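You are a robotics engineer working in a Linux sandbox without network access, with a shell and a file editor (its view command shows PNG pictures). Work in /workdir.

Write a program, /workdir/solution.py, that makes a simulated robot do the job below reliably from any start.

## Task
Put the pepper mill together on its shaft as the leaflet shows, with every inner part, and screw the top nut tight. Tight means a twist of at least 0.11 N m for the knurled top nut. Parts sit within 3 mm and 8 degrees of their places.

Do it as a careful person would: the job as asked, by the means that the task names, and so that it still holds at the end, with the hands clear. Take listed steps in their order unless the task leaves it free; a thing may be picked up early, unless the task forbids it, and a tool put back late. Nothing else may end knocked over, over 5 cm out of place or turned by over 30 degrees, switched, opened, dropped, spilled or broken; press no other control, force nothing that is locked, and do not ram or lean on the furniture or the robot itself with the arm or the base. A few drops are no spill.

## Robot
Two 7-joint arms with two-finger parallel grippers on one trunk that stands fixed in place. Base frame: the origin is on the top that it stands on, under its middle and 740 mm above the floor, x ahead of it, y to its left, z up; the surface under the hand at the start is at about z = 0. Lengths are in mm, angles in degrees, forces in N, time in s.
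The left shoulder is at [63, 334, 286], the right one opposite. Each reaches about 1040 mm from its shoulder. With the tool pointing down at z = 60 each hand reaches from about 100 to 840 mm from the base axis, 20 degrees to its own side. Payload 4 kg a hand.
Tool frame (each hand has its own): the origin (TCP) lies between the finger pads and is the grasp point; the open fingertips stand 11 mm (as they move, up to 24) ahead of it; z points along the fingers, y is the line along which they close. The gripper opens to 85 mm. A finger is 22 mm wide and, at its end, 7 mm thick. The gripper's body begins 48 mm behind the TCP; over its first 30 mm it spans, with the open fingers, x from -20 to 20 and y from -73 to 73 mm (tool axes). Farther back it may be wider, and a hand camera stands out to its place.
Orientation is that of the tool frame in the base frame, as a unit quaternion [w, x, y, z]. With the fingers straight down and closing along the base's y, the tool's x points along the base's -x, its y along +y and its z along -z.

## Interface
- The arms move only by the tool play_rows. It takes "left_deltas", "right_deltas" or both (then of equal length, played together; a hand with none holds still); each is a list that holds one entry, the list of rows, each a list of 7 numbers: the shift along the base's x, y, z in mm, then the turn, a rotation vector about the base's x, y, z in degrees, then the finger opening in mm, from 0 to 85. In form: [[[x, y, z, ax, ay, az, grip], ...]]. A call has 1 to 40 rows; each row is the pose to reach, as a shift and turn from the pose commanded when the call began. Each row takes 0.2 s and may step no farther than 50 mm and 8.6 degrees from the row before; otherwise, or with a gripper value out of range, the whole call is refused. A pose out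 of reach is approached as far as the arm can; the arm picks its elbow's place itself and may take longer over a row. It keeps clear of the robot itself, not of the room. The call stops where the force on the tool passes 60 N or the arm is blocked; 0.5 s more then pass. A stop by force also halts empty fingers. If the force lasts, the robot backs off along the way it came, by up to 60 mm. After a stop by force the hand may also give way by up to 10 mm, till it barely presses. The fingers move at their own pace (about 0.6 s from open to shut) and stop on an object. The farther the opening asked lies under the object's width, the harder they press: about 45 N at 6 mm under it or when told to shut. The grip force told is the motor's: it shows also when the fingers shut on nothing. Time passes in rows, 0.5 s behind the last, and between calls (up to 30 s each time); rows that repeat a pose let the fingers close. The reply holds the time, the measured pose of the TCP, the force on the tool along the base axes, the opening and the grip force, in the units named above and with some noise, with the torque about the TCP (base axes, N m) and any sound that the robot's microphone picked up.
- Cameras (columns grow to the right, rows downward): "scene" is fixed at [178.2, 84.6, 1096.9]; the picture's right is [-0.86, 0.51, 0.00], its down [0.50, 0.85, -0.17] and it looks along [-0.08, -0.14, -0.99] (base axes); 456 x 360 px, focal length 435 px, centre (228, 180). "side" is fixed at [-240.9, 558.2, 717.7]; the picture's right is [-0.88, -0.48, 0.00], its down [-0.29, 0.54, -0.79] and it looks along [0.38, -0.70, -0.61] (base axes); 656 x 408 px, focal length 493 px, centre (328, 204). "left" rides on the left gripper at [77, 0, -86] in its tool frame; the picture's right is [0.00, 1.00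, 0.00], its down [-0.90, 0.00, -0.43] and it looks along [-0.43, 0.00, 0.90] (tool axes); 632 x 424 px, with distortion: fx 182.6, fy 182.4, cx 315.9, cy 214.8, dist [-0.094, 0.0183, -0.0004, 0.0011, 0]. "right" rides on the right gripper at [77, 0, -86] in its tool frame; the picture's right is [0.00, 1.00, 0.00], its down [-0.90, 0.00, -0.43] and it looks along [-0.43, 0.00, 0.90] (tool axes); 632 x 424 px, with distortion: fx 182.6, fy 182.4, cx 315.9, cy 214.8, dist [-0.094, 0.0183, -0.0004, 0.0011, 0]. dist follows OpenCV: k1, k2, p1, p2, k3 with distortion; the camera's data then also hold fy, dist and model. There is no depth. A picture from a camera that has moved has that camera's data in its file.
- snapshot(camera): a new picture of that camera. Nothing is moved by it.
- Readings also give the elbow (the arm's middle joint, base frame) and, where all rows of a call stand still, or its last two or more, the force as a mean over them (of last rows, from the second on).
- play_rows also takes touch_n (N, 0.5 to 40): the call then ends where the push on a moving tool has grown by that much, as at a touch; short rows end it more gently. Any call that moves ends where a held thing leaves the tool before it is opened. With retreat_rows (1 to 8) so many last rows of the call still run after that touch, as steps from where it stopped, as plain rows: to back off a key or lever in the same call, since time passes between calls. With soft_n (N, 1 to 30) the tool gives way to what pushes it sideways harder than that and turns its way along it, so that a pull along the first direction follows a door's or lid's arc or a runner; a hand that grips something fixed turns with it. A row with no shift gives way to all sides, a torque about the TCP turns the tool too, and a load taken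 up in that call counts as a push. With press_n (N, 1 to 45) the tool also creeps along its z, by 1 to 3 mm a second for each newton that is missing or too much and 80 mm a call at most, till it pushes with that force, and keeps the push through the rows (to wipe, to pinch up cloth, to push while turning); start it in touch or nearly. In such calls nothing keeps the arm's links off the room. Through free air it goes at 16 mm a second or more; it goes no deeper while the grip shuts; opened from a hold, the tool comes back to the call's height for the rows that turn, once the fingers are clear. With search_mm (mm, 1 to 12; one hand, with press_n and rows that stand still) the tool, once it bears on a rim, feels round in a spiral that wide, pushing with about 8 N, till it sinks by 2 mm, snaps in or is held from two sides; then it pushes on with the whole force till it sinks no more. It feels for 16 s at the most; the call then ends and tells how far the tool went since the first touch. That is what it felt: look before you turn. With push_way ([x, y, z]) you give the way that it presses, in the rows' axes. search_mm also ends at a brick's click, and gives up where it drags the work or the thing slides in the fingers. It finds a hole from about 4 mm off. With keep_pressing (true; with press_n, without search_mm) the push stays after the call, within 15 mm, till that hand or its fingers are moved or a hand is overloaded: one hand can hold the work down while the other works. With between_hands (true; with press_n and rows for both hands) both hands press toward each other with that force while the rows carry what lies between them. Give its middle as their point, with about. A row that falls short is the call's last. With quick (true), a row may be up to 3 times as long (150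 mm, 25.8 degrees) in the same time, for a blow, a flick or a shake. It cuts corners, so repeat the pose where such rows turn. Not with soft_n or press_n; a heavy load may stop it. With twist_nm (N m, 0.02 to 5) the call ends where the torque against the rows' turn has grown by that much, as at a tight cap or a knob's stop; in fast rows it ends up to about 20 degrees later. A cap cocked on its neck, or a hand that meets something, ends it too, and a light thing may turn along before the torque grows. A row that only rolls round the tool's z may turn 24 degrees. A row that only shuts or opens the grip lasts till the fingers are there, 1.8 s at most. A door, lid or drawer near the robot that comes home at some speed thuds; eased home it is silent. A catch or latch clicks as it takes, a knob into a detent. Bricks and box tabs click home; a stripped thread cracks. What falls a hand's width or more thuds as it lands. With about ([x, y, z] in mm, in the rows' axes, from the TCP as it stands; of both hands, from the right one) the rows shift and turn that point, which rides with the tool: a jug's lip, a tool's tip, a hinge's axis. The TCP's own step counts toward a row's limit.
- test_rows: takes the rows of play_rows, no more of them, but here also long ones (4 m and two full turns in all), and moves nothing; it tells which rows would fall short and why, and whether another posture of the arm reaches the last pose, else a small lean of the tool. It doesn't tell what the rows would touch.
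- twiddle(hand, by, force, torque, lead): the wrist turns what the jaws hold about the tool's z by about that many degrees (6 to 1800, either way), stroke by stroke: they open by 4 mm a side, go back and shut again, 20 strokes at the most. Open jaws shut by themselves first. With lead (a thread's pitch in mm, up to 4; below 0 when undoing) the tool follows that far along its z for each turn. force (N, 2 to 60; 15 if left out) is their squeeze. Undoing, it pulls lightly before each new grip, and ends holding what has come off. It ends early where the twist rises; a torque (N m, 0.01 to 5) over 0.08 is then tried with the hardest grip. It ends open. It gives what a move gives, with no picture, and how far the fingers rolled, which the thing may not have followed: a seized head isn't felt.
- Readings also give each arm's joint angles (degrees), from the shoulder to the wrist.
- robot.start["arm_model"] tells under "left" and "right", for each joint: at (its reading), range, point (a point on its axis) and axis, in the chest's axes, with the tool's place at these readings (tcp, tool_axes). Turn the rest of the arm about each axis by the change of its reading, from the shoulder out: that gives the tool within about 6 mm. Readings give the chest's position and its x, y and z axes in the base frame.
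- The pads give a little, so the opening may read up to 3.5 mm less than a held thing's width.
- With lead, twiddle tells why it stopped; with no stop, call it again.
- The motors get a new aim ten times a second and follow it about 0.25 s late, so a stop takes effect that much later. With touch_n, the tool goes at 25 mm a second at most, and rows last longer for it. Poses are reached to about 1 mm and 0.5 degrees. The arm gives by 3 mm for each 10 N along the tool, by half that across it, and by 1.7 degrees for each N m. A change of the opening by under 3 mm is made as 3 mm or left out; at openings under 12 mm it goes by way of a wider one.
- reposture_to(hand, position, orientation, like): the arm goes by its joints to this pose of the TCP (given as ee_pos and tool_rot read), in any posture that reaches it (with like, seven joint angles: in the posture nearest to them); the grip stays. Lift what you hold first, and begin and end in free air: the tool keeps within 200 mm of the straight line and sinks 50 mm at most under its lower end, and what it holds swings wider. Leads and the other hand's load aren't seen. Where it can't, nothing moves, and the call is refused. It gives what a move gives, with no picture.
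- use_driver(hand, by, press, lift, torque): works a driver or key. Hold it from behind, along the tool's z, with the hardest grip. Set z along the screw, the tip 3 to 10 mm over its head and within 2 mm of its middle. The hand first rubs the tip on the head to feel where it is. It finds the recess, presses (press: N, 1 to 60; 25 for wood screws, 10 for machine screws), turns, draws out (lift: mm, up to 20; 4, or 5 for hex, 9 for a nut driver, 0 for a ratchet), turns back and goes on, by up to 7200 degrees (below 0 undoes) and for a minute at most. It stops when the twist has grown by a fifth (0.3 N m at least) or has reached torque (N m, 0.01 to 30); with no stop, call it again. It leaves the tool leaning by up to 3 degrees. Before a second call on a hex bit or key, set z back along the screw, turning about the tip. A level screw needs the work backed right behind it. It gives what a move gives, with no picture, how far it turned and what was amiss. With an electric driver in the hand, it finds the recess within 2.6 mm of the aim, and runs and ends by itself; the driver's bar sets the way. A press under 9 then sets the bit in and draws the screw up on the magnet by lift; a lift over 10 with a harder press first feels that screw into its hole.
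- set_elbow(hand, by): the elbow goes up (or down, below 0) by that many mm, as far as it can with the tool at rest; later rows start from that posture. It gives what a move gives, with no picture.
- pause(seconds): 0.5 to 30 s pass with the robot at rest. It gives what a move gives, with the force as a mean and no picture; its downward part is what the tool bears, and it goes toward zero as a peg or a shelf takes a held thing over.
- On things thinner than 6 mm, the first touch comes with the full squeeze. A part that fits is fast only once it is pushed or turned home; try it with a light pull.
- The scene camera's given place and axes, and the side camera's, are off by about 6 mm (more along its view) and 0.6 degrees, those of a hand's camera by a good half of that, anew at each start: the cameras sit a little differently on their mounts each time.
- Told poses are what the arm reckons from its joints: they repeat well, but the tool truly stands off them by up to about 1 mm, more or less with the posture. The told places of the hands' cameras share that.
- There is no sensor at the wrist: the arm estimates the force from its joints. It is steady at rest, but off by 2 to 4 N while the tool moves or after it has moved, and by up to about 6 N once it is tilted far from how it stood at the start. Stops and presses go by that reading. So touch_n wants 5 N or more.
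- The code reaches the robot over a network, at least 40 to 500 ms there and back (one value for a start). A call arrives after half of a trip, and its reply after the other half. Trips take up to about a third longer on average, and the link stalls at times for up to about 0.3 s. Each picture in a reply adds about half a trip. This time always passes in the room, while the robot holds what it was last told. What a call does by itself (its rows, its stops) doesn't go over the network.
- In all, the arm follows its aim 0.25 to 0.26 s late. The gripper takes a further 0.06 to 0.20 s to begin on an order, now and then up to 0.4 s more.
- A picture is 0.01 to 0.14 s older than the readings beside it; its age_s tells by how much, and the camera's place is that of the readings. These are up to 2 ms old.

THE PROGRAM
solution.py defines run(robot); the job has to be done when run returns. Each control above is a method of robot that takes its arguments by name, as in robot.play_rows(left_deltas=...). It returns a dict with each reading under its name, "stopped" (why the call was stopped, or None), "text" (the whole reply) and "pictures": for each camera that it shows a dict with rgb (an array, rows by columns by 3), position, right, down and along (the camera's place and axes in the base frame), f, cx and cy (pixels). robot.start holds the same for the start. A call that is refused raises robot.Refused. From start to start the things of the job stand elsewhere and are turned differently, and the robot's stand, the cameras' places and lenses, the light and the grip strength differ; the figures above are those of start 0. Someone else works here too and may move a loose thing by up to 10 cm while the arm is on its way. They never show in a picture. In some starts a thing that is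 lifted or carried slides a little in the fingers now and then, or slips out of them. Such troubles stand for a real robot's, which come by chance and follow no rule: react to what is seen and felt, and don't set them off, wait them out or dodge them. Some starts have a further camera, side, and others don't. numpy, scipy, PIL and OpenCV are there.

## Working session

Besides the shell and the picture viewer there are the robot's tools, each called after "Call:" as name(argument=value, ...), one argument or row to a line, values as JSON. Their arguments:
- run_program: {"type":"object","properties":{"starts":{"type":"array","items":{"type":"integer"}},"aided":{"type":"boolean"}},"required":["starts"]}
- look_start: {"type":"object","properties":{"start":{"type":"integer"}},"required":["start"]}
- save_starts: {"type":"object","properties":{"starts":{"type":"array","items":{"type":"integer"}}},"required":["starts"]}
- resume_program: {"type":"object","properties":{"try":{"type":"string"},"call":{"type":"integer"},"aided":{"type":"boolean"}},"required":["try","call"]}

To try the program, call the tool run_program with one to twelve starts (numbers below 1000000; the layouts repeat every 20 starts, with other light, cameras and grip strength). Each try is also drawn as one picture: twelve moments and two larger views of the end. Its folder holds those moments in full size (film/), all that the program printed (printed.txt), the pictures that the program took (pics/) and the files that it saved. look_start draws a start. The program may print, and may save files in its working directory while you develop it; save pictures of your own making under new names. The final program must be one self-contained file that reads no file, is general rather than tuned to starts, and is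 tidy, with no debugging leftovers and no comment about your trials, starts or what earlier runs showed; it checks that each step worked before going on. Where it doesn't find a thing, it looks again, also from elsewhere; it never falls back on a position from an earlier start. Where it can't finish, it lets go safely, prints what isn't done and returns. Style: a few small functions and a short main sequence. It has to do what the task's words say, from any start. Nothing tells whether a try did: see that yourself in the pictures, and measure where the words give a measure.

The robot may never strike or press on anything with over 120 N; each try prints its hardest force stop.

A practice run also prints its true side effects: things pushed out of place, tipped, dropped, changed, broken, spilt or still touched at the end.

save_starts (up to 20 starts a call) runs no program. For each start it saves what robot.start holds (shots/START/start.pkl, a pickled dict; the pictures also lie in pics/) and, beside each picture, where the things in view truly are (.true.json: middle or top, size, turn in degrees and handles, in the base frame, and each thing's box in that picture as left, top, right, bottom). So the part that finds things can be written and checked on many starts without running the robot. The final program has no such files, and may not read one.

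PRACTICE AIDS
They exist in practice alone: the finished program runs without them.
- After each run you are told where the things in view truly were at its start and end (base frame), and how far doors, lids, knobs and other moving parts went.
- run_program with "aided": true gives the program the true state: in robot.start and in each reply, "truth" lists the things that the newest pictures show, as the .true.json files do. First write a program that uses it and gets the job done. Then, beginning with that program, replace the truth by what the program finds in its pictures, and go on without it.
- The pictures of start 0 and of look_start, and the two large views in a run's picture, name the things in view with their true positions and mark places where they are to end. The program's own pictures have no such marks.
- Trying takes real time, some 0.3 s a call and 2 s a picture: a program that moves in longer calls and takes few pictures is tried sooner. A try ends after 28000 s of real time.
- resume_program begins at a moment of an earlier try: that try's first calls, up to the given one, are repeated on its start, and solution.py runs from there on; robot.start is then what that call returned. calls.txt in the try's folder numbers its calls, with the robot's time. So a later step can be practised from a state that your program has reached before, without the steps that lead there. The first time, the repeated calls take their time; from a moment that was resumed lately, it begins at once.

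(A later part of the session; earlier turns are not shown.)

```bash
cd /workdir && cat src/a_head.py src/b_parts.py src/c_motion.py src/d_cell.py
```

```text
"""Puts the pepper mill together on its shaft and screws the top nut tight.

Lengths are in mm and angles in degrees, in the robot's base frame.
"""
from collections import Counter, namedtuple
from contextlib import suppress
from functools import lru_cache
from itertools import product

import cv2
import numpy as np
from scipy.optimize import least_squares, linear_sum_assignment
from scipy.spatial import ConvexHull
from scipy.spatial.transform import Rotation, Slerp

UP = np.array([0.0, 0.0, 1.0])
FLAT = np.array([1.0, 1.0, 0.0])
YAWS = np.arange(0.0, 360.0, 15.0)
CAMERA = np.array([77.0, 0.0, -86.0])
TRAVEL_Z = 215.0
SHAFT_TOP = 159.0
SQUARE_TOP = 138.0
LOWEST_OVER_SHAFT = 114.0
STROKE = 150
BORDER = 510.0
GRAIN = 3.0
EASY = 35.0
FAIR, GOOD, SURE = 0.3, 1.0, 1.7
GRID_STEP = 3.0
GRID = np.stack(np.meshgrid(np.arange(-450, 600, GRID_STEP), np.arange(-540, 541, GRID_STEP), 0.0, indexing="ij"), -1)[:, :, 0]


class Trouble(Exception):
    """A step did not work."""


class Refusal(Trouble):
    """The robot would not do a call."""


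def attempt(step, *arguments):
    """Takes a step; returns whether it worked, and tells of its trouble if not."""
    try:
        step(*arguments)
    except Trouble as trouble:
        print(f"Trouble: {trouble}")
        return False
    return True


# ---------------------------------------------------------------- the parts

# Warmth, greenness and brightness of each finish, as logarithms against the table's: facing sideways, then up.
WALNUT, MAPLE, NYLON, BLACK, BRASS, STEEL, IRON, WIRE, HOLE, CAVITY = range(10)
FINISHES = np.float32([
    [[0.72, -0.08, -0.80], [0.78, -0.07, -0.32]],
    [[0.64, 0.01, 0.00], [0.71, 0.02, 0.50]],
    [[0.42, -0.03, 0.15], [0.48, -0.03, 0.65]],
    [[0.15, -0.02, -0.70], [0.39, -0.04, -0.42]],
    [[0.95, 0.13, -0.35], [1.08, 0.13, 0.22]],
    [[0.16, -0.01, -0.25], [0.45, -0.03, 0.35]],
    [[0.18, -0.03, -0.42], [0.39, -0.04, 0.10]],
    [[0.33, -0.02, 0.00], [0.35, -0.02, 0.10]],
    [[0.40, -0.03, -0.45], [0.40, -0.03, -0.45]],
    [[1.08, -0.04, -1.40], [1.08, -0.04, -1.40]]])
SPREAD = np.float32([0.13, 0.04, 0.3])
EVENNESS = np.float32([0.6, 1, 1, 1, 0.25, 1, 1, 1, 0.5, 0.5])


class Place(namedtuple("Place", "origin turn")):
    """A frame: the middle of a part's bottom with z along its axis, or a tool's."""

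    def __matmul__(self, inner):
        return Place(self.at(inner.origin), self.turn * inner.turn)

    def at(self, points):
        return self.origin + self.turn.apply(points)

    def inverse(self):
        return Place(-self.turn.inv().apply(self.origin), self.turn.inv())

    def shifted(self, shift):
        return Place(self.origin + shift, self.turn)

    @property
    def axis(self):
        return self.turn.apply(UP)

    @property
    def tilt(self):
        return np.degrees(np.arccos(np.clip(self.axis[2], -1, 1)))

    @property
    def heading(self):
        return np.degrees(np.arctan2(self.axis[1], self.axis[0]))


Band = namedtuple("Band", "width low high endwise", defaults=[False])


class Part:
    """A turned part.

    Its seat is the height of its bottom in the mill. Its bands are where it can be gripped: the usual one (width, from, to)
    and, for when that is hard to get at, its waist or its two ends.
    The corners of its outline are (radius, height), with a third number where the finish changes.
    It can lie at the given tilts, and a reversible one is the same either way up. It may stand proud of its seat when it
    is let go; press is the finger opening and the force with which it is then pushed home.
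    """

    def __init__(self, name, seat, band, outline, lying=(90,), reversible=False, square=False, proud=4, press=None, waist=None):
        self.name, self.seat, self.lying = name, seat, lying
        self.reversible, self.square, self.proud, self.press = reversible, square, proud, press
        self.corners = np.array([corner[:2] for corner in outline], float)
        self.sides = np.roll(self.corners, -1, 0) - self.corners
        self.finishes = np.array([[c[2] for c in outline[:k + 1] if len(c) > 2][-1] for k in range(len(outline))])
        self.width, (self.radius, self.height) = band[0], self.corners.max(0)
        self.bands = [Band(*band), Band(*waist or (self.height, self.height / 2, self.height / 2, True))][:2 if seat else 1]
        self.shoulder = max((z for r, z in self.corners if r > self.width / 2 + 2), default=-np.inf)
        self.tipping = np.degrees(np.arctan2(self.corners[1, 0], self.height / 2))
        self.cylinders = [(self.radius, 0.0, self.height)] if seat else [(self.radius, 0.0, 18.0), (4.0, 18.0, self.height)]
        self.spheres = np.array([(point.real, point.imag, z, GRAIN) for radius, low, high in self.cylinders
                                 for z in np.linspace(low + GRAIN, high - GRAIN, int((high - low) / 35) + 2)
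                                 for rim in [np.exp(2j * np.pi * np.linspace(0, 1, int(radius / 2.5), False))]
                                 for point in np.r_[0, (radius - GRAIN) * rim]])

    def resting(self, xy, tilt=0.0, heading=0.0):
        """The place of the part on the table with its middle over xy and its top tilted toward heading."""
        turn = Rotation.from_euler("ZY", [heading, tilt], degrees=True)
        height = (self.corners @ [abs(np.sin(np.radians(tilt))), -np.cos(np.radians(tilt))]).max()
        return Place(np.r_[xy[:2], height] - turn.apply(UP) * FLAT * self.height / 2, turn)

    def middle(self, place):
        return place.at(self.height / 2 * UP)


FOOT, CONE, RING, SPRING, BODY, COLLAR, BUSH, DISC, HEAD, COLLET, NUT = PARTS = [
    Part("foot", 0, (6, 112, 134), lying=(100,), outline=[
        (0, 0, WALNUT), (27, 0), (27, 14), (25.5, 18), (17.5, 18), (17.5, 10, STEEL),
        (3.4, 10), (3.4, 138), (2.8, 159), (0, 159)]),
    Part("grinding cone", 10, (22, 1.5, 7), lying=(90, 109), square=True, outline=[
        (4, 0, IRON), (11, 0), (10, 8), (8, 16), (4, 16, HOLE)]),
    Part("grinding ring", 10, (33, 7, 18), reversible=True, outline=[
        (12.5, 0, STEEL), (16.5, 0), (16.5, 18), (12, 18, HOLE)]),
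    Part("spring", 26, (13, 7, 18), reversible=True, outline=[
        (4.5, 0, WIRE), (6.5, 0), (6.5, 18), (4.5, 18, HOLE)]),
    Part("body", 18, (33, 79, 92), lying=(92,), press=(22, 15), waist=(44, 44, 56), outline=[
        (17, 0, WALNUT), (26, 0), (26, 10), (20, 50), (24, 76), (16.5, 76), (16.5, 92), (13, 92, CAVITY), (13, 20), (17, 20)]),
    Part("collar", 94, (51, 1.5, 10), reversible=True, proud=15, press=(39, 15), outline=[
        (17, 0, MAPLE), (25.5, 0), (25.5, 10), (17, 10)]),
    Part("guide bush", 101.5, (32, 10, 17), lying=(68, 90), proud=8, press=(14, 45), outline=[
        (5, 0, NYLON), (12.5, 0), (12.5, 8.5), (16, 8.5), (16, 17), (4.5, 17, HOLE)]),
    Part("drive disc", 118, (30, 1.5, 9), square=True, proud=10, press=(14, 15), outline=[
        (4, 0, BLACK), (15, 0), (15, 9), (4, 9, HOLE)]),
    Part("head", 104, (52, 10, 24), lying=(90, 130), proud=8, press=(14, 15), outline=[
        (17.5, 0, WALNUT), (23, 0), (23, 6), (26, 19), (22, 32), (12, 39), (4.5, 40), (4.5, 26, CAVITY), (17.5, 26)]),
    Part("collet", 144, (21, 1.5, 8), press=(12, 15), outline=[
        (4.6, 0, BRASS), (11, 0), (10.7, 5), (9.1, 8), (3.5, 8)]),
    Part("top nut", 152, (21, 2, 10), lying=(90, 149), proud=9, press=(0, 0), outline=[
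        (3, 0, STEEL), (8, 0), (10.5, 1.3), (10.3, 13.8), (4.5, 17.3), (0, 18), (0, 12, HOLE), (3, 12)]),
]


# ---------------------------------------------------------------- geometry and clearance

# The robot's post as upright cylinders (x, y, radius, bottom, top): its base, its plate and its leaning pole.
POST = [(0, 0, 52, 0, 38), (0, 0, 36, 0, 80), (-75, 0, 32, 78, 118), (-35, 0, 30, 78, 100), (30, 0, 29, 78, 100),
        (60, 13, 18, 78, 100), (60, -13, 18, 78, 100),
        *((0.265 * (50 - z), 0, 26 + z / 25, z, z + 80) for z in range(90, 900, 80))]


def attitude(yaw, lean=0.0):
    """The tool pointing down, turned by yaw; with a lean above 0 its camera is on the upper side."""
    angles = np.stack(np.broadcast_arrays(yaw, np.add(lean, 180.0)), axis=-1)
    return Rotation.from_euler("ZY", angles, degrees=True)


def clockwise(angle):
    """A roll of the tool about its own axis, the way a nut is screwed on."""
    return Rotation.from_euler("z", angle, degrees=True)


def fingertip(opening):
    """How far the fingertips stand ahead of the TCP."""
    return 24.0 - 0.9 * (57.0 - np.sqrt(57.0 ** 2 - (opening / 2 - 4.7) ** 2))


def hand_spheres(opening):
    """Spheres (x, y, z, radius; tool frame) that cover the gripper, its cameras and the wrist."""
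    y, tip = opening / 2, fingertip(opening)
    half = [(x, y + 3.5, tip - back, 3.5) for x in (-7.5, 0, 7.5) for back in (3.5, 12)]
    half += [(x, *rest) for x in (-6, 6) for rest in (
        (y + 6, tip - 24, 6), (y + 15, tip - 42, 13), (0.6 * y + 30, tip - 62, 13), (0.3 * y + 47, tip - 86, 13))]
    half += [(0, 20, -68, 20), (56, 24, -155, 27), (-44, 6, -94, 17), (80, 4, -95, 22)]
    axis = [(0, 0, z, r) for z, r in ((-112, 40), (-150, 42), (-190, 46), (-230, 48), (-270, 48))]
    return np.array(half + [(x, -y, z, r) for x, y, z, r in half] + axis)


def cylinder_gaps(points, cylinders):
    """Distances from points to the nearest of some upright cylinders (x, y, radius, bottom, top)."""
    x, y, radius, bottom, top = np.array(cylinders, np.float32).T
    p = points[..., None].astype(np.float32)
    out = np.hypot(p[..., 0, :] - x, p[..., 1, :] - y) - radius
    up = np.maximum(bottom - p[..., 2, :], p[..., 2, :] - top)
    return (np.hypot(np.maximum(out, 0), np.maximum(up, 0)) + np.minimum(np.maximum(out, up), 0)).min(-1)


def spheres_over(cylinders):
    """Spheres (x, y, z, radius) that cover upright cylinders."""
    return np.array([(x, y, z, 1.1 * r + 1) for x, y, r, low, high in cylinders
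                     for z in np.linspace(low, high, 2 * int((high - low) / r / 0.8) + 3)[1::2]]).reshape(-1, 4)


def room_gaps(points, leaflet):
    """Distances from points to the leaflet (the place of its front edge), the wall behind it and the neighbours' work."""
    x, y, z = np.moveaxis(points, -1, 0)
    neighbours = np.maximum(BORDER - np.abs(y), z - np.where(np.abs(y) > 560, 280, 115))
    if leaflet is None:
        return np.min([neighbours, z - 270, 510 - x], axis=0)
    back, side, _ = np.moveaxis((points - leaflet.origin) @ leaflet.turn.as_matrix(), -1, 0)
    wedge = np.max([0.5 * z - 0.866 * back, np.abs(side) - 210, z - 270], axis=0) - 3
    wall = abs(leaflet.origin[0]) + 210 - np.sign(leaflet.origin[0]) * x
    return np.min([neighbours, wedge, wall], axis=0)


class Chain:
    """An arm's kinematics, for many postures at once."""

    def __init__(self, model, chest):
        self.at, self.range = np.array(model["at"]), np.array(model["range"])
        self.axis = np.array(model["axis"]) / np.linalg.norm(model["axis"], axis=1)[:, None]
        self.point, self.tcp = np.add(model["point"], chest), np.add(model["tcp"], chest)
        self.tool = Rotation.from_matrix(np.transpose(model["tool_axes"])).as_matrix()
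        self.base = (*self.point[0, :2], 48, 0, 335)
        self.column = [self.base, (*self.point[0, :2], 71, 70, 700)]

    def forward(self, q):
        """TCPs, tool axes, joint points and joint axes of the postures q."""
        turn, shift, points, axes = np.tile(np.eye(3), (len(q), 1, 1)), 0.0, [], []
        for i in range(7):
            points.append(turn @ self.point[i] + shift)
            axes.append(turn @ self.axis[i])
            turn = turn @ Rotation.from_rotvec(np.outer(q[:, i] - self.at[i], self.axis[i]), degrees=True).as_matrix()
            shift = points[-1] - turn @ self.point[i]
        return turn @ self.tcp + shift, turn @ self.tool, np.stack(points, 1), np.stack(axes, 1)

    def solve(self, tcp, axes, q=None):
        """Postures with the elbow up (or near q) for these poses, and which of them get there."""
        fresh = q is None
        if fresh:
            x, y, _ = (tcp - 309 * axes[:, :, 2] - self.point[0]).T
            q = np.tile([0.0, 25, 0, 110, 0, 45, 0], (len(axes), 1))
            q[:, 0] = np.degrees(np.arctan2(y, x)) * self.axis[0, 2]
        for _ in range(30 if fresh else 8):
            at, tool, points, joints = self.forward(q)
            miss = np.c_[(tcp - at) / 200, Rotation.from_matrix(axes @ tool.transpose(0, 2, 1)).as_rotvec()]
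            jacobian = np.concatenate([np.cross(joints, at[:, None] - points) / 200, joints], 2)
            weighted = jacobian * np.array([1, 1, 0.05, 1, 1, 1, 3])[:, None]
            square = weighted.transpose(0, 2, 1) @ jacobian + 1e-3 * np.eye(6)
            step = np.degrees(weighted @ np.linalg.solve(square, miss[..., None]))[..., 0]
            q = q + step / np.maximum(1, np.abs(step).max(1) / 25)[:, None]
            q[:, 6] = (q[:, 6] + 180) % 360 - 180
            flip = fresh & (np.abs(q[:, 4]) > 50) & (np.maximum(np.abs(q[:, 4]), 65) + np.abs(q[:, 6]) > 225)
            q[flip, 4:] = q[flip, 4:] * [1, -1, 1] - np.sign(q[flip, 4:]) * [180, 0, 180]
            q[:, :6] = np.clip(q[:, :6], self.range[:6, 0] + 3, self.range[:6, 1] - 3)
        return q, (np.linalg.norm(miss, axis=1) < 0.005) & (np.abs(q[:, 6]) < 160)

    def spheres(self, q, hand):
        """Centres and radii of spheres that cover the hand, the forearm and the upper arm."""
        tcp, tool, points, _ = self.forward(q)
        links = [points[:, a] + k * (points[:, b] - points[:, a])
                 for a, b, ks in ((5, 3, np.arange(0, 1, 0.2)), (3, 1, np.arange(0, 0.9, 0.12))) for k in ks]
        centres = np.concatenate([tcp[:, None] + hand[:, :3] @ tool.transpose(0, 2, 1), np.stack(links, 1)], 1)
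        return centres, np.r_[hand[:, 3], np.full(len(links), 52.0)]


# ---------------------------------------------------------------- an arm

# A way is a path of the TCP at one turn, with the postures along it. A load is a part, its place in the tool's
# frame, its width between the pads, the tilt at which it is to be set down (None if it is to go on the shaft), how
# much is wrong with holding it so, and the parts that ride on it.
Way = namedtuple("Way", "score arm postures path turn")
Load = namedtuple("Load", "part place width goal flaw riders", defaults=[None, 0.0, ()])


def shape_of(opening, load=None):
    """Spheres that cover a hand and what it holds."""
    if load is None:
        return hand_spheres(opening)
    spheres = np.vstack([load.part.spheres, *(rider.spheres + [0, 0, rider.seat, 0] for rider in load.riders)])
    return np.vstack([hand_spheres(opening), np.c_[load.place.at(spheres[:, :3]), spheres[:, 3]]])


class Arm:
    """One arm with its gripper and camera."""

    def __init__(self, cell, name):
        self.cell, self.name, self.side = cell, name, 1 if name == "left" else -1
        self.chain = Chain(cell.state["arm_model"][name], cell.state["chest position"])
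        self.rest = self.chain.solve(np.array([[110.0, 630 * self.side, 420]]), attitude([90 * self.side]).as_matrix())[0][0]
< truncated lines 301-349 >
...r troubles the order is shaken, so that a way that fails is not taken again and again.
        """
        obstacles = self.cell.obstacles(skip) + self.other.cylinders(self.other.waiting)
        alive, axes, gap = np.arange(len(paths)), turns.as_matrix(), np.full(len(paths), np.inf)
        postures, q = np.zeros((*paths.shape[:2], 7)), None
        for k in range(paths.shape[1]):
            q, reached = self.chain.solve(paths[alive, k], axes[alive], q)
            postures[alive, k], gap[alive] = q, np.minimum(gap[alive], self.clearance(q, shape, obstacles))
            keep = reached & (gap[alive] > 0) & (k == 0 or np.abs(q - postures[alive, k - 1]).max(1) < 45)
            alive, q = alive[keep], q[keep]
            if not len(alive):
                return []
        strain = np.maximum(np.abs(q[:, [3, 5, 6]]) - [135, 100, 130], 0).sum(1) + np.maximum(30 - q[:, 3], 0)
        effort = 0.025 * np.abs(postures[alive, 0] - (self.joints if start is None else start)).max(1) + 4 * (q[:, 5] < 10)
        chance = min(self.cell.troubles, 6) * self.cell.random.uniform(-1, 1, len(q))
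        score = (cost + 150 / (np.abs(gap) + 1))[alive] + 0.3 * strain + effort + chance
        return [Way(score[i], self, postures[alive[i]], paths[alive[i]], turns[int(alive[i])]) for i in np.argsort(score)]

    def play(self, poses, **options):
        """Follows the poses (TCP, turn, opening); returns why the arm was stopped, or None."""
        for first in range(0, len(poses), 40):
            rows = [[*map(float, tcp - self.tcp), *map(float, (turn * self.turn.inv()).as_rotvec(degrees=True)), float(opening)]
                    for tcp, turn, opening in poses[first:first + 40]]
            self.opening = rows[-1][6]
            stopped = self.cell.call("play_rows", **{f"{self.name}_deltas": [rows]}, **options)
            if stopped:
                return stopped

    def reach(self, points=None, turn=None, opening=None, step=30.0, spin=7.0, hold=1, **options):
        """Goes in straight lines through points, turning on the first; returns why it was stopped, or None."""
        points = np.vstack([self.tcp, self.tcp if points is None else points])
        swing = np.zeros(3) if turn is None else (turn * self.turn.inv()).as_rotvec()
        counts = np.linalg.norm(np.diff(points, axis=0), axis=1) // step + 1
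        counts[0] = max(counts[0], np.degrees(np.linalg.norm(swing)) // spin + 1)
        tcps = [tcp for a, b, count in zip(points, points[1:], counts) for tcp in np.linspace(a, b, int(count) + 1)[1:]]
        opening = self.opening if opening is None else opening
        return self.play([(tcp, Rotation.from_rotvec(min(k / counts[0], 1) * swing) * self.turn, opening)
                          for k, tcp in enumerate(tcps + hold * tcps[-1:], 1)], **options)

    def move(self, *pose, **options):
        """Like reach, where nothing should be in the way."""
        stopped = self.reach(*pose, **options)
        if stopped:
            raise Trouble(stopped)

    def settle(self, tcp, turn):
        """Moves to a pose nearby and trims what is left of the error."""
        for _ in range(4):
            self.move(tcp, turn, step=15.0, hold=2)
            if np.linalg.norm(self.tcp - tcp) < 0.4:
                return

    def straight(self, start, goal, load):
        """Whether a load can go in a straight line from the posture start to the posture goal, with the other arm parked."""
        q = np.linspace(start, goal, 40)
        tcps, tools, _, _ = self.chain.forward(q[[0, -1]])
        axes = Slerp([0, 39], Rotation.from_matrix(tools))(np.arange(40)).as_matrix()
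        for _ in range(2):
            q, reached = self.chain.solve(np.linspace(*tcps, 40), axes, q)
        obstacles = self.cell.obstacles(self.cell.group(load.part, load.place)) + self.other.cylinders(self.other.rest)
        smooth = reached.all() and np.abs(np.diff(q, axis=0)).max() < 15 and np.abs(q[:, 5]).min() > 10
        return smooth and self.clearance(q, shape_of(load.width, load), obstacles).min() > 18

    def route(self, start, goal, shape, other):
        """Postures that lead clear of everything from start to goal, with the other arm in the posture other; or None."""
        ends, obstacles = np.array([start, goal]), self.cell.obstacles() + self.other.cylinders(other)
        slack, levels = self.clearance(ends, shape, obstacles) - 2, self.chain.forward(ends)[0][:, 2]

        def free(a, b):
            path = np.linspace(a, b, int(np.abs(b - a).max() / 2.5) + 2)
            heights = self.chain.forward(path)[0][:, 2]
            if heights.min() < levels.min() - 15 or heights.max() > max(levels.max() + 100, 600):
                return False
            need = np.minimum(20, (slack + 0.5 * np.abs(path[:, None] - ends).max(2)).min(1))
            return (self.clearance(path, shape, obstacles) >= need).all()

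        if free(*ends):
            return ends
        random = self.cell.random
        for spread in (0.2, 0.4, 0.6, 0.8, 1.0, 1.0):
            vias = start + random.uniform(-0.2, 1.2, (60, 1)).clip(0, 1) * (goal - start)
            vias += spread * (random.normal(size=(60, 7)) * [30, 20, 8, 20, 15, 25, 40] + [0, -20, 0, 20, 0, 0, 0])
            vias = np.clip(vias, self.chain.range[:, 0] + 5, self.chain.range[:, 1] - 5)
            vias = vias[self.clearance(vias, shape, obstacles) > 25]
            routes = [np.array([start, a, b, goal]) for a, b in product(
                [via for via in vias if free(start, via)], [via for via in vias if free(via, goal)])]
            for route in sorted(routes, key=lambda route: np.linalg.norm(np.diff(route, axis=0), axis=1).sum())[:40]:
                if free(*route[1:3]):
                    return route

    def trace(self, route, opening):
        """Leads the tool along the path that it takes when the joints follow a route."""
        tcps, tools, _, _ = self.chain.forward(np.vstack([np.linspace(a, b, 300) for a, b in zip(route, route[1:])]))
        turns = Rotation.from_matrix(tools)
        effort = np.cumsum(np.r_[0, np.maximum(np.linalg.norm(np.diff(tcps, axis=0), axis=1) / 36,
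                                               (turns[1:] * turns[:-1].inv()).magnitude() / np.radians(6.5))])
        picks = np.searchsorted(effort, np.linspace(0, effort[-1], int(effort[-1]) + 2)[1:] - 1e-9)
        self.play([(tcps[i], turns[int(i)], opening) for i in [*picks, picks[-1], picks[-1]]])

    def reposture(self, goal):
        """Goes by the joints to a posture nearby; returns whether the robot found a way."""
        tcp, tool, _, _ = self.chain.forward(goal[None])
        with suppress(Refusal):
            self.cell.call("reposture_to", hand=self.name, position=tcp[0].tolist(), like=goal.tolist(),
                           orientation=np.roll(Rotation.from_matrix(tool[0]).as_quat(), 1).tolist())
            return True

    def hop(self, route, opening):
        """Follows a route by the joints."""
        self.reach(opening=opening)
        for a, b in zip(route, route[1:]):
            for posture in np.linspace(a, b, int(np.abs(b - a).max() / 60) + 2)[1:]:
                if not self.reposture(posture):
                    self.trace([self.joints, posture], opening)

    def travel(self, goal, opening):
        """Takes the arm to the posture goal; by its joints if the wrist has to straighten or the tool gets stuck on the way."""
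        self.parked = False
        for stuck in (False, True):
            route = self.route(self.joints, goal, shape_of(max(opening, self.opening), self.load), self.other.joints)
            if route is None:
                break
            bent = route[:, 5].min() > 10 or route[:, 5].max() < -10
            (self.trace if bent and not stuck else self.hop)(route, opening)
            if np.linalg.norm(self.tcp - self.chain.forward(goal[None])[0]) < 40:
                if np.abs(self.joints - goal)[[1, 3, 4, 5, 6]].max() > 15:
                    self.reposture(goal)
                return
        raise Trouble(f"the {self.name} arm found no way through")

    def park(self):
        """Takes the arm out to its own side."""
        if not self.parked:
            self.withdraw()
            self.travel(self.rest, self.opening)
            self.parked = True

    def go(self, way, opening, lowest=0):
        """Takes the arm to a way, with the other one parked; empty fingers open to opening.

        A load goes straight and no higher than it has to, and may join the way as far down as the waypoint lowest.
        """
        for level in (3, 2, 1, 0) if self.load and self.came else ():
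            start = self.chain.solve(self.way_out(level)[-1:], self.turn.as_matrix()[None], self.joints[None])[0][0]
            if self.straight(start, way.postures[min(level, lowest)], self.load):
                self.withdraw(level)
                self.came = way, opening
                return self.move(way.path[min(level, lowest)], way.turn)
        self.withdraw()
        self.other.park()
        self.travel(way.postures[0], self.opening if self.load else opening)
        self.came = way, opening

    def let_go(self):
        """Opens the fingers as far as there is room for on the way by which they came."""
        self.load = None
        self.move(opening=self.came[1], hold=3)

    def way_out(self, level):
        """The points from the TCP back up the way by which the hand came, as far as the waypoint level."""
        path = self.came[0].path[::-1]
        aside = self.tcp - [np.interp(self.tcp[2], path[:, 2], column) for column in path.T]
        above = (path[:, 2] > self.tcp[2] + 3) & (np.arange(len(path))[::-1] >= level)
        return np.vstack([self.tcp, path[above] + aside * FLAT])

    def withdraw(self, level=0):
        if self.came:
            if not self.load and self.opening < self.came[1]:
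                self.let_go()
            points = self.way_out(level)[1:]
            stopped, self.came = len(points) and self.reach(points), None
            if stopped:
                raise Trouble(stopped)

    def look(self):
        return self.cell.look(self.name, self.mount)


# ---------------------------------------------------------------- the cell

class Cell:
    """The robot and what it knows of the table.

    The stack is the foot with the parts on its shaft; seated is the last of them that is known to be in its place.
    Fallen parts may lie any way up, and shifted ones were brought into the open. Trail is the last known place of a
    part that went missing, and jaws is the line along which the fingers stood when they last worked at the mill.
    """

    def __init__(self, robot):
        self.robot, self.state = robot, dict(robot.start)
        self.leaflet, self.edges, self.clutter = None, None, []
        self.places, self.stack, self.seated, self.jaws = {}, [FOOT], FOOT, np.zeros(3)
        self.surveyed = self.tight = False
        self.fallen, self.shifted, self.trail = set(), set(), FOOT.resting([200.0, 0.0])
        self.troubles, self.vain_searches, self.random = 0, 0, np.random.default_rng(0)
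        self.arms = [Arm(self, "left"), Arm(self, "right")]

    def call(self, control, **arguments):
        """Works a control of the robot and checks that no load was lost; returns why it was stopped, or None."""
        try:
            reply = getattr(self.robot, control)(**arguments)
        except self.robot.Refused as refusal:
            raise Refusal(f"{control} was refused: {refusal}") from refusal
        self.state.update(reply)
        stopped, arm = reply.get("stopped"), self.carrier
        if arm and arm.read("grip_width") < arm.load.width - 4.5:
            part, self.trail, arm.load = arm.load.part, arm.held, None
            raise Trouble(f"the {part.name} slipped out of the fingers")
        if arm and stopped and "left the tool" in stopped:
            raise Trouble(stopped)
        return stopped or next((line for line in reply["text"].splitlines() if "out of reach" in line), None)

    def look(self, camera, mount=np.zeros(6)):
        self.call("snapshot", camera=camera)
        blockers = [spheres_over(POST + [arm.chain.base for arm in self.arms])]
        for arm in self.arms:
            centres, radii = arm.chain.spheres(arm.joints[None], hand_spheres(arm.read("grip_width")))
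            blockers.append(np.c_[centres[0] + arm.tcp - arm.chain.forward(arm.joints[None])[0], radii])
        return View(self.state["pictures"][camera], np.vstack(blockers), mount)

    @property
    def carrier(self):
        """The arm that holds a part, or None."""
        return next((arm for arm in self.arms if arm.load), None)

    @property
    def carried(self):
        return self.group(self.carrier.load.part, self.carrier.held) if self.carrier else {}

    @property
    def missing(self):
        return [part for part in PARTS if part not in [*self.places, *self.carried, *self.stack[1:]]]

    @property
    def toppled(self):
        """Whether the mill has fallen over with its body on, so that no hand can set it up again."""
        return BODY in self.stack and FOOT in self.places and self.places[FOOT].tilt > 1

    @property
    def hopeless(self):
        return self.toppled or self.vain_searches >= 3

    @property
    def mill(self):
        return self.places[FOOT].origin

    def group(self, part, place):
        """A part at a place; the foot comes with all that is on its shaft."""
        return {each: Place(place.at(each.seat * UP), place.turn) for each in self.stack} if part is FOOT else {part: place}

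    def put(self, part, place):
        self.places.update(self.group(part, place))

    def forget(self, part):
        self.trail = self.places[part]
        for each in self.group(part, self.places[part]):
            del self.places[each]

    def stack_up(self, part):
        self.stack.append(part)
        self.put(FOOT, self.places[FOOT])

    def unstack(self):
        self.forget(self.stack.pop())

    def inland(self, points):
        """How far points lie inside the edges of the table."""
        return -(points[..., :2] @ self.edges[:, :2].T + self.edges[:, 2]).max(-1)

    def obstacles(self, skip=()):
        """Upright cylinders that cover the camera post, the clutter and the parts."""
        cylinders = POST + self.clutter
        for part, place in self.places.items():
            for radius, low, high in () if part in skip else part.cylinders:
                cuts = np.linspace(low, high, 2 + int(place.tilt > 1) * int((high - low) / 25))
                for a, b in zip(place.at(np.outer(cuts[:-1], UP)), place.at(np.outer(cuts[1:], UP))):
                    rim = radius * np.sin(np.radians(place.tilt))
                    cylinders.append((*(a + b)[:2] / 2, np.hypot(radius, np.hypot(*(a - b)[:2]) / 2),
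                                      min(a[2], b[2]) - rim, max(a[2], b[2]) + rim))
        return cylinders
```

```bash
cd /workdir && sed -n 120,190p src/c_motion.py; cat src/e_eyes.py
```

```text
Load = namedtuple("Load", "part place width goal flaw riders", defaults=[None, 0.0, ()])


def shape_of(opening, load=None):
    """Spheres that cover a hand and what it holds."""
    if load is None:
        return hand_spheres(opening)
    spheres = np.vstack([load.part.spheres, *(rider.spheres + [0, 0, rider.seat, 0] for rider in load.riders)])
    return np.vstack([hand_spheres(opening), np.c_[load.place.at(spheres[:, :3]), spheres[:, 3]]])


class Arm:
    """One arm with its gripper and camera."""

    def __init__(self, cell, name):
        self.cell, self.name, self.side = cell, name, 1 if name == "left" else -1
        self.chain = Chain(cell.state["arm_model"][name], cell.state["chest position"])
        self.rest = self.chain.solve(np.array([[110.0, 630 * self.side, 420]]), attitude([90 * self.side]).as_matrix())[0][0]
        self.opening, self.load, self.mount = 85.0, None, np.zeros(6)
        self.waiting, self.parked, self.came = self.rest, False, None

    def read(self, what):
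        return np.array(self.cell.state[f"{self.name}_{what}"], float)

    @property
    def joints(self):
        return self.read("joint angles")

    @property
    def tcp(self):
        return self.read("ee_pos")

    @property
    def turn(self):
        return Rotation.from_quat(np.roll(self.read("tool_rot"), -1))

    @property
    def tool(self):
        return Place(self.tcp, self.turn)

    @property
    def held(self):
        """The place of the load."""
        return self.tool @ self.load.place

    @property
    def other(self):
        return self.cell.arms[self is self.cell.arms[0]]

    def cylinders(self, q):
        """Upright cylinders that cover the arm in a posture, with the room that the robot keeps around its base."""
        centres, radii = self.chain.spheres(q[None], hand_spheres(self.opening))
        links = [(x, y, 0.9 * r, z - 0.7 * r, z + 0.7 * r) for (x, y, z), r in zip(centres[0], radii) if r > 12]
        return self.chain.column + links

    def clearance(self, q, shape, obstacles):
        """The least gap, for each posture, between the arm and all around it; only a load may touch the table."""
        centres, radii = self.chain.spheres(q, shape)
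        table = centres[..., 2] + np.where((centres[..., 2] > radii) | (radii == GRAIN), 14, 0)
        gaps = np.min([cylinder_gaps(centres, obstacles), room_gaps(centres, self.cell.leaflet), table], axis=0)
        own = cylinder_gaps(centres[:, :len(shape)], self.chain.column)
        return np.minimum((gaps - radii).min(1), (own - shape[:, 3]).min(1))

    def ways(self, paths, turns, shape, skip=(), cost=0.0, start=None):
        """Those tool paths (candidates, waypoints, 3) that the arm can follow at their turns, the best first.

        After troubles the order is shaken, so that a way that fails is not taken again and again.
        """
        obstacles = self.cell.obstacles(skip) + self.other.cylinders(self.other.waiting)
        alive, axes, gap = np.arange(len(paths)), turns.as_matrix(), np.full(len(paths), np.inf)
        postures, q = np.zeros((*paths.shape[:2], 7)), None
# ---------------------------------------------------------------- seeing

def unit(vectors):
    return vectors / np.linalg.norm(vectors, axis=-1, keepdims=True)


def around(profile, angles):
    """Points or directions (radius, height), turned about the z axis."""
    return np.stack([profile[..., 0] * np.cos(angles), profile[..., 0] * np.sin(angles), profile[..., 1] + 0 * angles], -1)


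def first_hits(part, eye, rays):
    """How far along each ray the part is met; all in the part's frame."""
    (r0, z0), (b, a), (x, y, z) = part.corners.T, part.sides.T, rays.T[..., None]
    g, h = b * (eye[2] - z0) + a * r0, b * z
    dd, od, oo = x * x + y * y, eye[0] * x + eye[1] * y, eye[:2] @ eye[:2]
    root = np.sqrt(np.abs(a * a * (od * od - dd * oo) + dd * g * g - 2 * od * g * h + oo * h * h))
    t = (g * h - a * a * od - a * root) / (a * a * dd - h * h + 1e-12)
    r, z = np.hypot(eye[0] + t * x, eye[1] + t * y) - r0, eye[2] + t * z - z0
    on = (np.abs(r * a - z * b) < 0.01) & (np.abs((r * b + z * a) / (a * a + b * b) - 0.5) <= 0.5)
    return np.where(on, t, np.inf).min(1)


@lru_cache(None)
def patches_of(part):
    """Small patches that cover a part: their middles, their normals (as long as their areas) and finishes."""
    areas = 2 * np.pi * (part.corners[:, 0] + part.sides[:, 0] / 2) * np.linalg.norm(part.sides, axis=1)
    ends, k = np.r_[0, np.cumsum(areas)], np.arange(1000) + 0.5
    side, share = np.divmod(np.interp(k / len(k) * ends[-1], ends, np.arange(len(ends))), 1)
    side, angles = side.astype(int), k * np.pi * (3 - np.sqrt(5))
    normals = around(unit(part.sides)[side, ::-1] * [1, -1], angles) * ends[-1] / len(k)
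    return around(part.corners[side] + share[:, None] * part.sides[side], angles), normals, part.finishes[side]


def contours_of(part, eye):
    """Short pieces of a part's rims and of its outline as seen from eye: their middles and their spans."""
    way = unit(part.sides)
    sharp = ((way * np.roll(way, 1, 0)).sum(1) < 0.7) & (part.corners[:, 0] > 0)
    angles, rims = np.linspace(0, 2 * np.pi, 60, False), part.corners[sharp, None]
    points, spans = [around(rims, angles)], [around(rims * [angles[1], 0], angles + np.pi / 2)]
    for corner, side, (b, a) in zip(part.corners, part.sides, way):
        cos = (a * corner[0] + b * (eye[2] - corner[1])) / (a * np.hypot(*eye[:2]) + 1e-9)
        if a > 0 and abs(cos) < 1:
            count = int(np.linalg.norm(side) / 2.5) + 1
            angles = np.arctan2(eye[1], eye[0]) + np.arccos(cos) * np.array([[1], [-1]]) + np.zeros(count)
            points.append(around(corner + np.outer((np.arange(count) + 0.5) / count, side) + [0.05, 0], angles))
            spans.append(around(side / count, angles))
    return [np.vstack([piece.reshape(-1, 3) for piece in pieces]) for pieces in (points, spans)]


def misfit(differences):
    """How badly colours with these differences agree."""
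    return 0.5 * (differences * differences) @ SPREAD ** -2


def colours_against_table(rgb):
    """The warmth, greenness and brightness of each pixel against those of the bare table around it."""
    logs = np.log(rgb.astype(np.float32) + 10)
    blue = logs[..., 2] - logs[..., 0]
    table = np.median(logs[blue >= max(np.percentile(blue, [80, 98]) - [0, 0.15])], axis=0)
    colours = (logs - table) @ np.float32([[1, -0.5, 0], [0, 1, 1], [-1, -0.5, 0]])
    small, tint = cv2.resize(colours, None, fx=0.25, fy=0.25, interpolation=cv2.INTER_AREA), 0
    for _ in range(2):
        weight = np.exp(-2 * misfit(small - tint))[..., None]
        sums = cv2.GaussianBlur(np.dstack([small * weight, weight]), None, 6)
        tint = sums[..., :3] / (sums[..., 3:] + 0.04)
    return colours - cv2.resize(tint, logs.shape[1::-1])


class View:
    """A picture, its camera, and spheres that cover what of the robot may be in its way."""

    def __init__(self, picture, blockers, mount=np.zeros(6)):
        self.picture, self.blockers, self.image = picture, blockers, colours_against_table(picture["rgb"])
        self.aim(mount)

    def aim(self, mount):
        """Corrects the camera's given place by a shift and a turn along its own axes."""
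        axes = np.array([self.picture[name] for name in ("right", "down", "along")]).T
        self.eye = self.picture["position"] + axes @ mount[:3]
        self.axes = axes @ Rotation.from_rotvec(mount[3:], degrees=True).as_matrix()

    def pixels(self, points):
        x, y, z = np.moveaxis((points - self.eye) @ self.axes, -1, 0)
        x, y = x / np.maximum(z, 1), y / np.maximum(z, 1)
        k1, k2, p1, p2, k3 = self.picture.get("dist", np.zeros(5))
        r2 = np.minimum(x * x + y * y, 9)
        gain = 1 + r2 * (k1 + r2 * (k2 + r2 * k3)) + 2 * (p1 * y + p2 * x)
        f, fy = self.picture["f"], self.picture.get("fy", self.picture["f"])
        return np.stack([self.picture["cx"] + f * (x * gain + p2 * r2), self.picture["cy"] + fy * (y * gain + p1 * r2)], -1)

    def colours(self, points):
        """The colours at a table of points; not numbers outside of the picture."""
        if not points.size:
            return points
        return cv2.remap(self.image, np.float32(self.pixels(points)), None, cv2.INTER_LINEAR, borderValue=[np.nan] * 3)

    def rays(self, points):
        """Directions and distances from the camera to points."""
        far = np.linalg.norm(points - self.eye, axis=-1)
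        return (points - self.eye) / far[..., None], far

    def behind(self, points, spheres):
        """Which points lie behind one of the spheres."""
        (rays, far), (toward, near), radii = self.rays(points), self.rays(spheres[:, :3]), spheres[:, 3]
        cones = np.where(near > radii + 25, np.sqrt(np.abs(1 - (radii / near) ** 2)), 2)
        return ((rays @ toward.T > cones) & (far[:, None] > near - radii)).any(1)

    def shows(self, points, things=None):
        """Which points are in the picture, and hidden neither by the robot nor by the things."""
        size = np.array(self.image.shape[1::-1])
        shown = (np.abs(self.pixels(points) - size / 2) < size / 2 - 2).all(1)
        shown[shown] = ~self.behind(points[shown], self.blockers)
        for part, place in (things or {}).items():
            rays, far = self.rays(points[shown])
            shown[shown] = first_hits(part, place.inverse().at(self.eye), rays @ place.turn.as_matrix()) > far - 0.5
        return shown

    def shows_well(self, part, place):
        """Whether the camera looks down at most of a part's lower end."""
        points = place.at(part.spheres[part.spheres[:, 2] < 50, :3])
        return self.rays(place.origin)[0][2] < -0.6 and self.shows(points).mean() > 0.8


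class Sketch:
    """What a view should show of some things: shaded patches, pairs of points astride contours, and table around them."""

    def __init__(self, view, things, others, on_table):
        self.view, self.hiding = view, {**others, **things}
        self.add_patches(things)
        self.add_contours(things, on_table)
        self.size = self.areas.sum() + self.lengths.sum()

    def add_patches(self, things):
        rows = [(place.at(patches_of(part)[0]), place.turn.apply(patches_of(part)[1]), patches_of(part)[2])
                for part, place in things.items()]
        points, normals, finishes = map(np.concatenate, zip(*rows))
        rays, far = self.view.rays(points)
        areas = -(rays * normals).sum(1) * (self.view.picture["f"] / far) ** 2
        seen = areas > 0
        seen[seen] = self.view.shows(points[seen], self.hiding)
        rays, normals, shades = rays[seen], unit(normals[seen]), FINISHES[finishes[seen]]
        upward = np.clip(0.5 + rays[:, 2] - 2 * (rays * normals).sum(1) * normals[:, 2], 0, 1)
        self.points, self.areas, self.evenness = points[seen], areas[seen], EVENNESS[finishes[seen]]
        self.shades = shades[:, 0] + np.float32(upward[:, None]) * (shades[:, 1] - shades[:, 0])

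    def add_contours(self, things, on_table):
        view, rows = self.view, []
        for part, place in things.items():
            points, spans = contours_of(part, place.inverse().at(view.eye))
            rows.append((place.at(points), place.turn.apply(spans)))
        points, spans = map(np.concatenate, zip(*rows))
        seen = view.shows(points, self.hiding)
        points, (rays, far) = points[seen], view.rays(points[seen])
        across = np.cross(rays, spans[seen])
        pixel = unit(across) * far[:, None] / view.picture["f"]
        self.pairs = points + 0.7 * pixel, points - 0.7 * pixel
        self.lengths = np.linalg.norm(across, axis=1) * view.picture["f"] / far
        halo = np.vstack([points + 2.5 * pixel, points - 2.5 * pixel])
        bores, beyond = np.array([(*part.middle(place), 5.0) for part, place in things.items()]), 3 * halo - 2 * view.eye
        bare = view.shows(beyond, self.hiding) & ~view.behind(beyond, bores) & on_table
        self.halo, self.halo_areas = halo[bare], 3 * np.tile(self.lengths, 2)[bare]

    def scores(self, shifts):
        """How much better than bare table the things explain the picture, at each of the shifts."""
        faces, halo, inner, outer = (self.view.colours(points + shifts[:, None])
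                                     for points in (self.points, self.halo, *self.pairs))
        terms = ((np.minimum(misfit(faces), 4) - np.minimum(misfit(faces - self.shades) * self.evenness, 6), self.areas),
                 (-np.clip(misfit(halo) - 1, 0, 3), self.halo_areas),
                 (10 * np.sqrt(np.linalg.norm(inner - outer, axis=-1)) - 3, self.lengths))
        return sum(np.nan_to_num(term) @ weights for term, weights in terms)


Match = namedtuple("Match", "shift score quality")


def match(views, things, reach, others=None, axes=np.eye(3)[:2], held=False):
    """The shift along axes, within about reach, at which the things fit the views best; held ones tend to stay as they are."""
    sketches = [Sketch(view, things, others or {}, not held) for view in views]
    best, step, count, size = np.zeros(3), reach / 3, 3, sum(sketch.size for sketch in sketches) + 20
    while step > reach / 60:
        shifts = best + step * np.array(list(product(range(-count, count + 1), repeat=len(axes)))) @ axes
        scores = sum(sketch.scores(shifts) for sketch in sketches) - held * 0.04 * size * np.linalg.norm(shifts, axis=1)
        best, step, count = shifts[scores.argmax()], step / 2.5, 2
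    return Match(best, scores.max(), scores.max() / size)


def floor_map(views, height=0, slack=0, known=()):
    """The views' vote on each point of GRID: -1 for bare table, 1 for something within slack that is not a known cylinder."""
    points, votes, weights = (GRID + height * UP).reshape(-1, 3), np.zeros(GRID.shape[:2]), 1e-9
    for view in views:
        rays, far = view.rays(points)
        shown = rays[:, 2] < -0.55
        shown[shown] = view.shows(points[shown]) & ~view.behind(points[shown], spheres_over(known))
        weight = (shown * rays[:, 2] ** 4 * (view.picture["f"] / far) ** 2).reshape(GRID.shape[:2])
        stuff = (misfit(view.colours(GRID + height * UP)) > 2) & (weight > 0)
        near = cv2.distanceTransform(np.uint8(~stuff), cv2.DIST_L2, 5) * GRID_STEP <= slack
        votes, weights = votes + weight * (2 * near - 1), weights + weight
    return np.float32(votes / weights)
```

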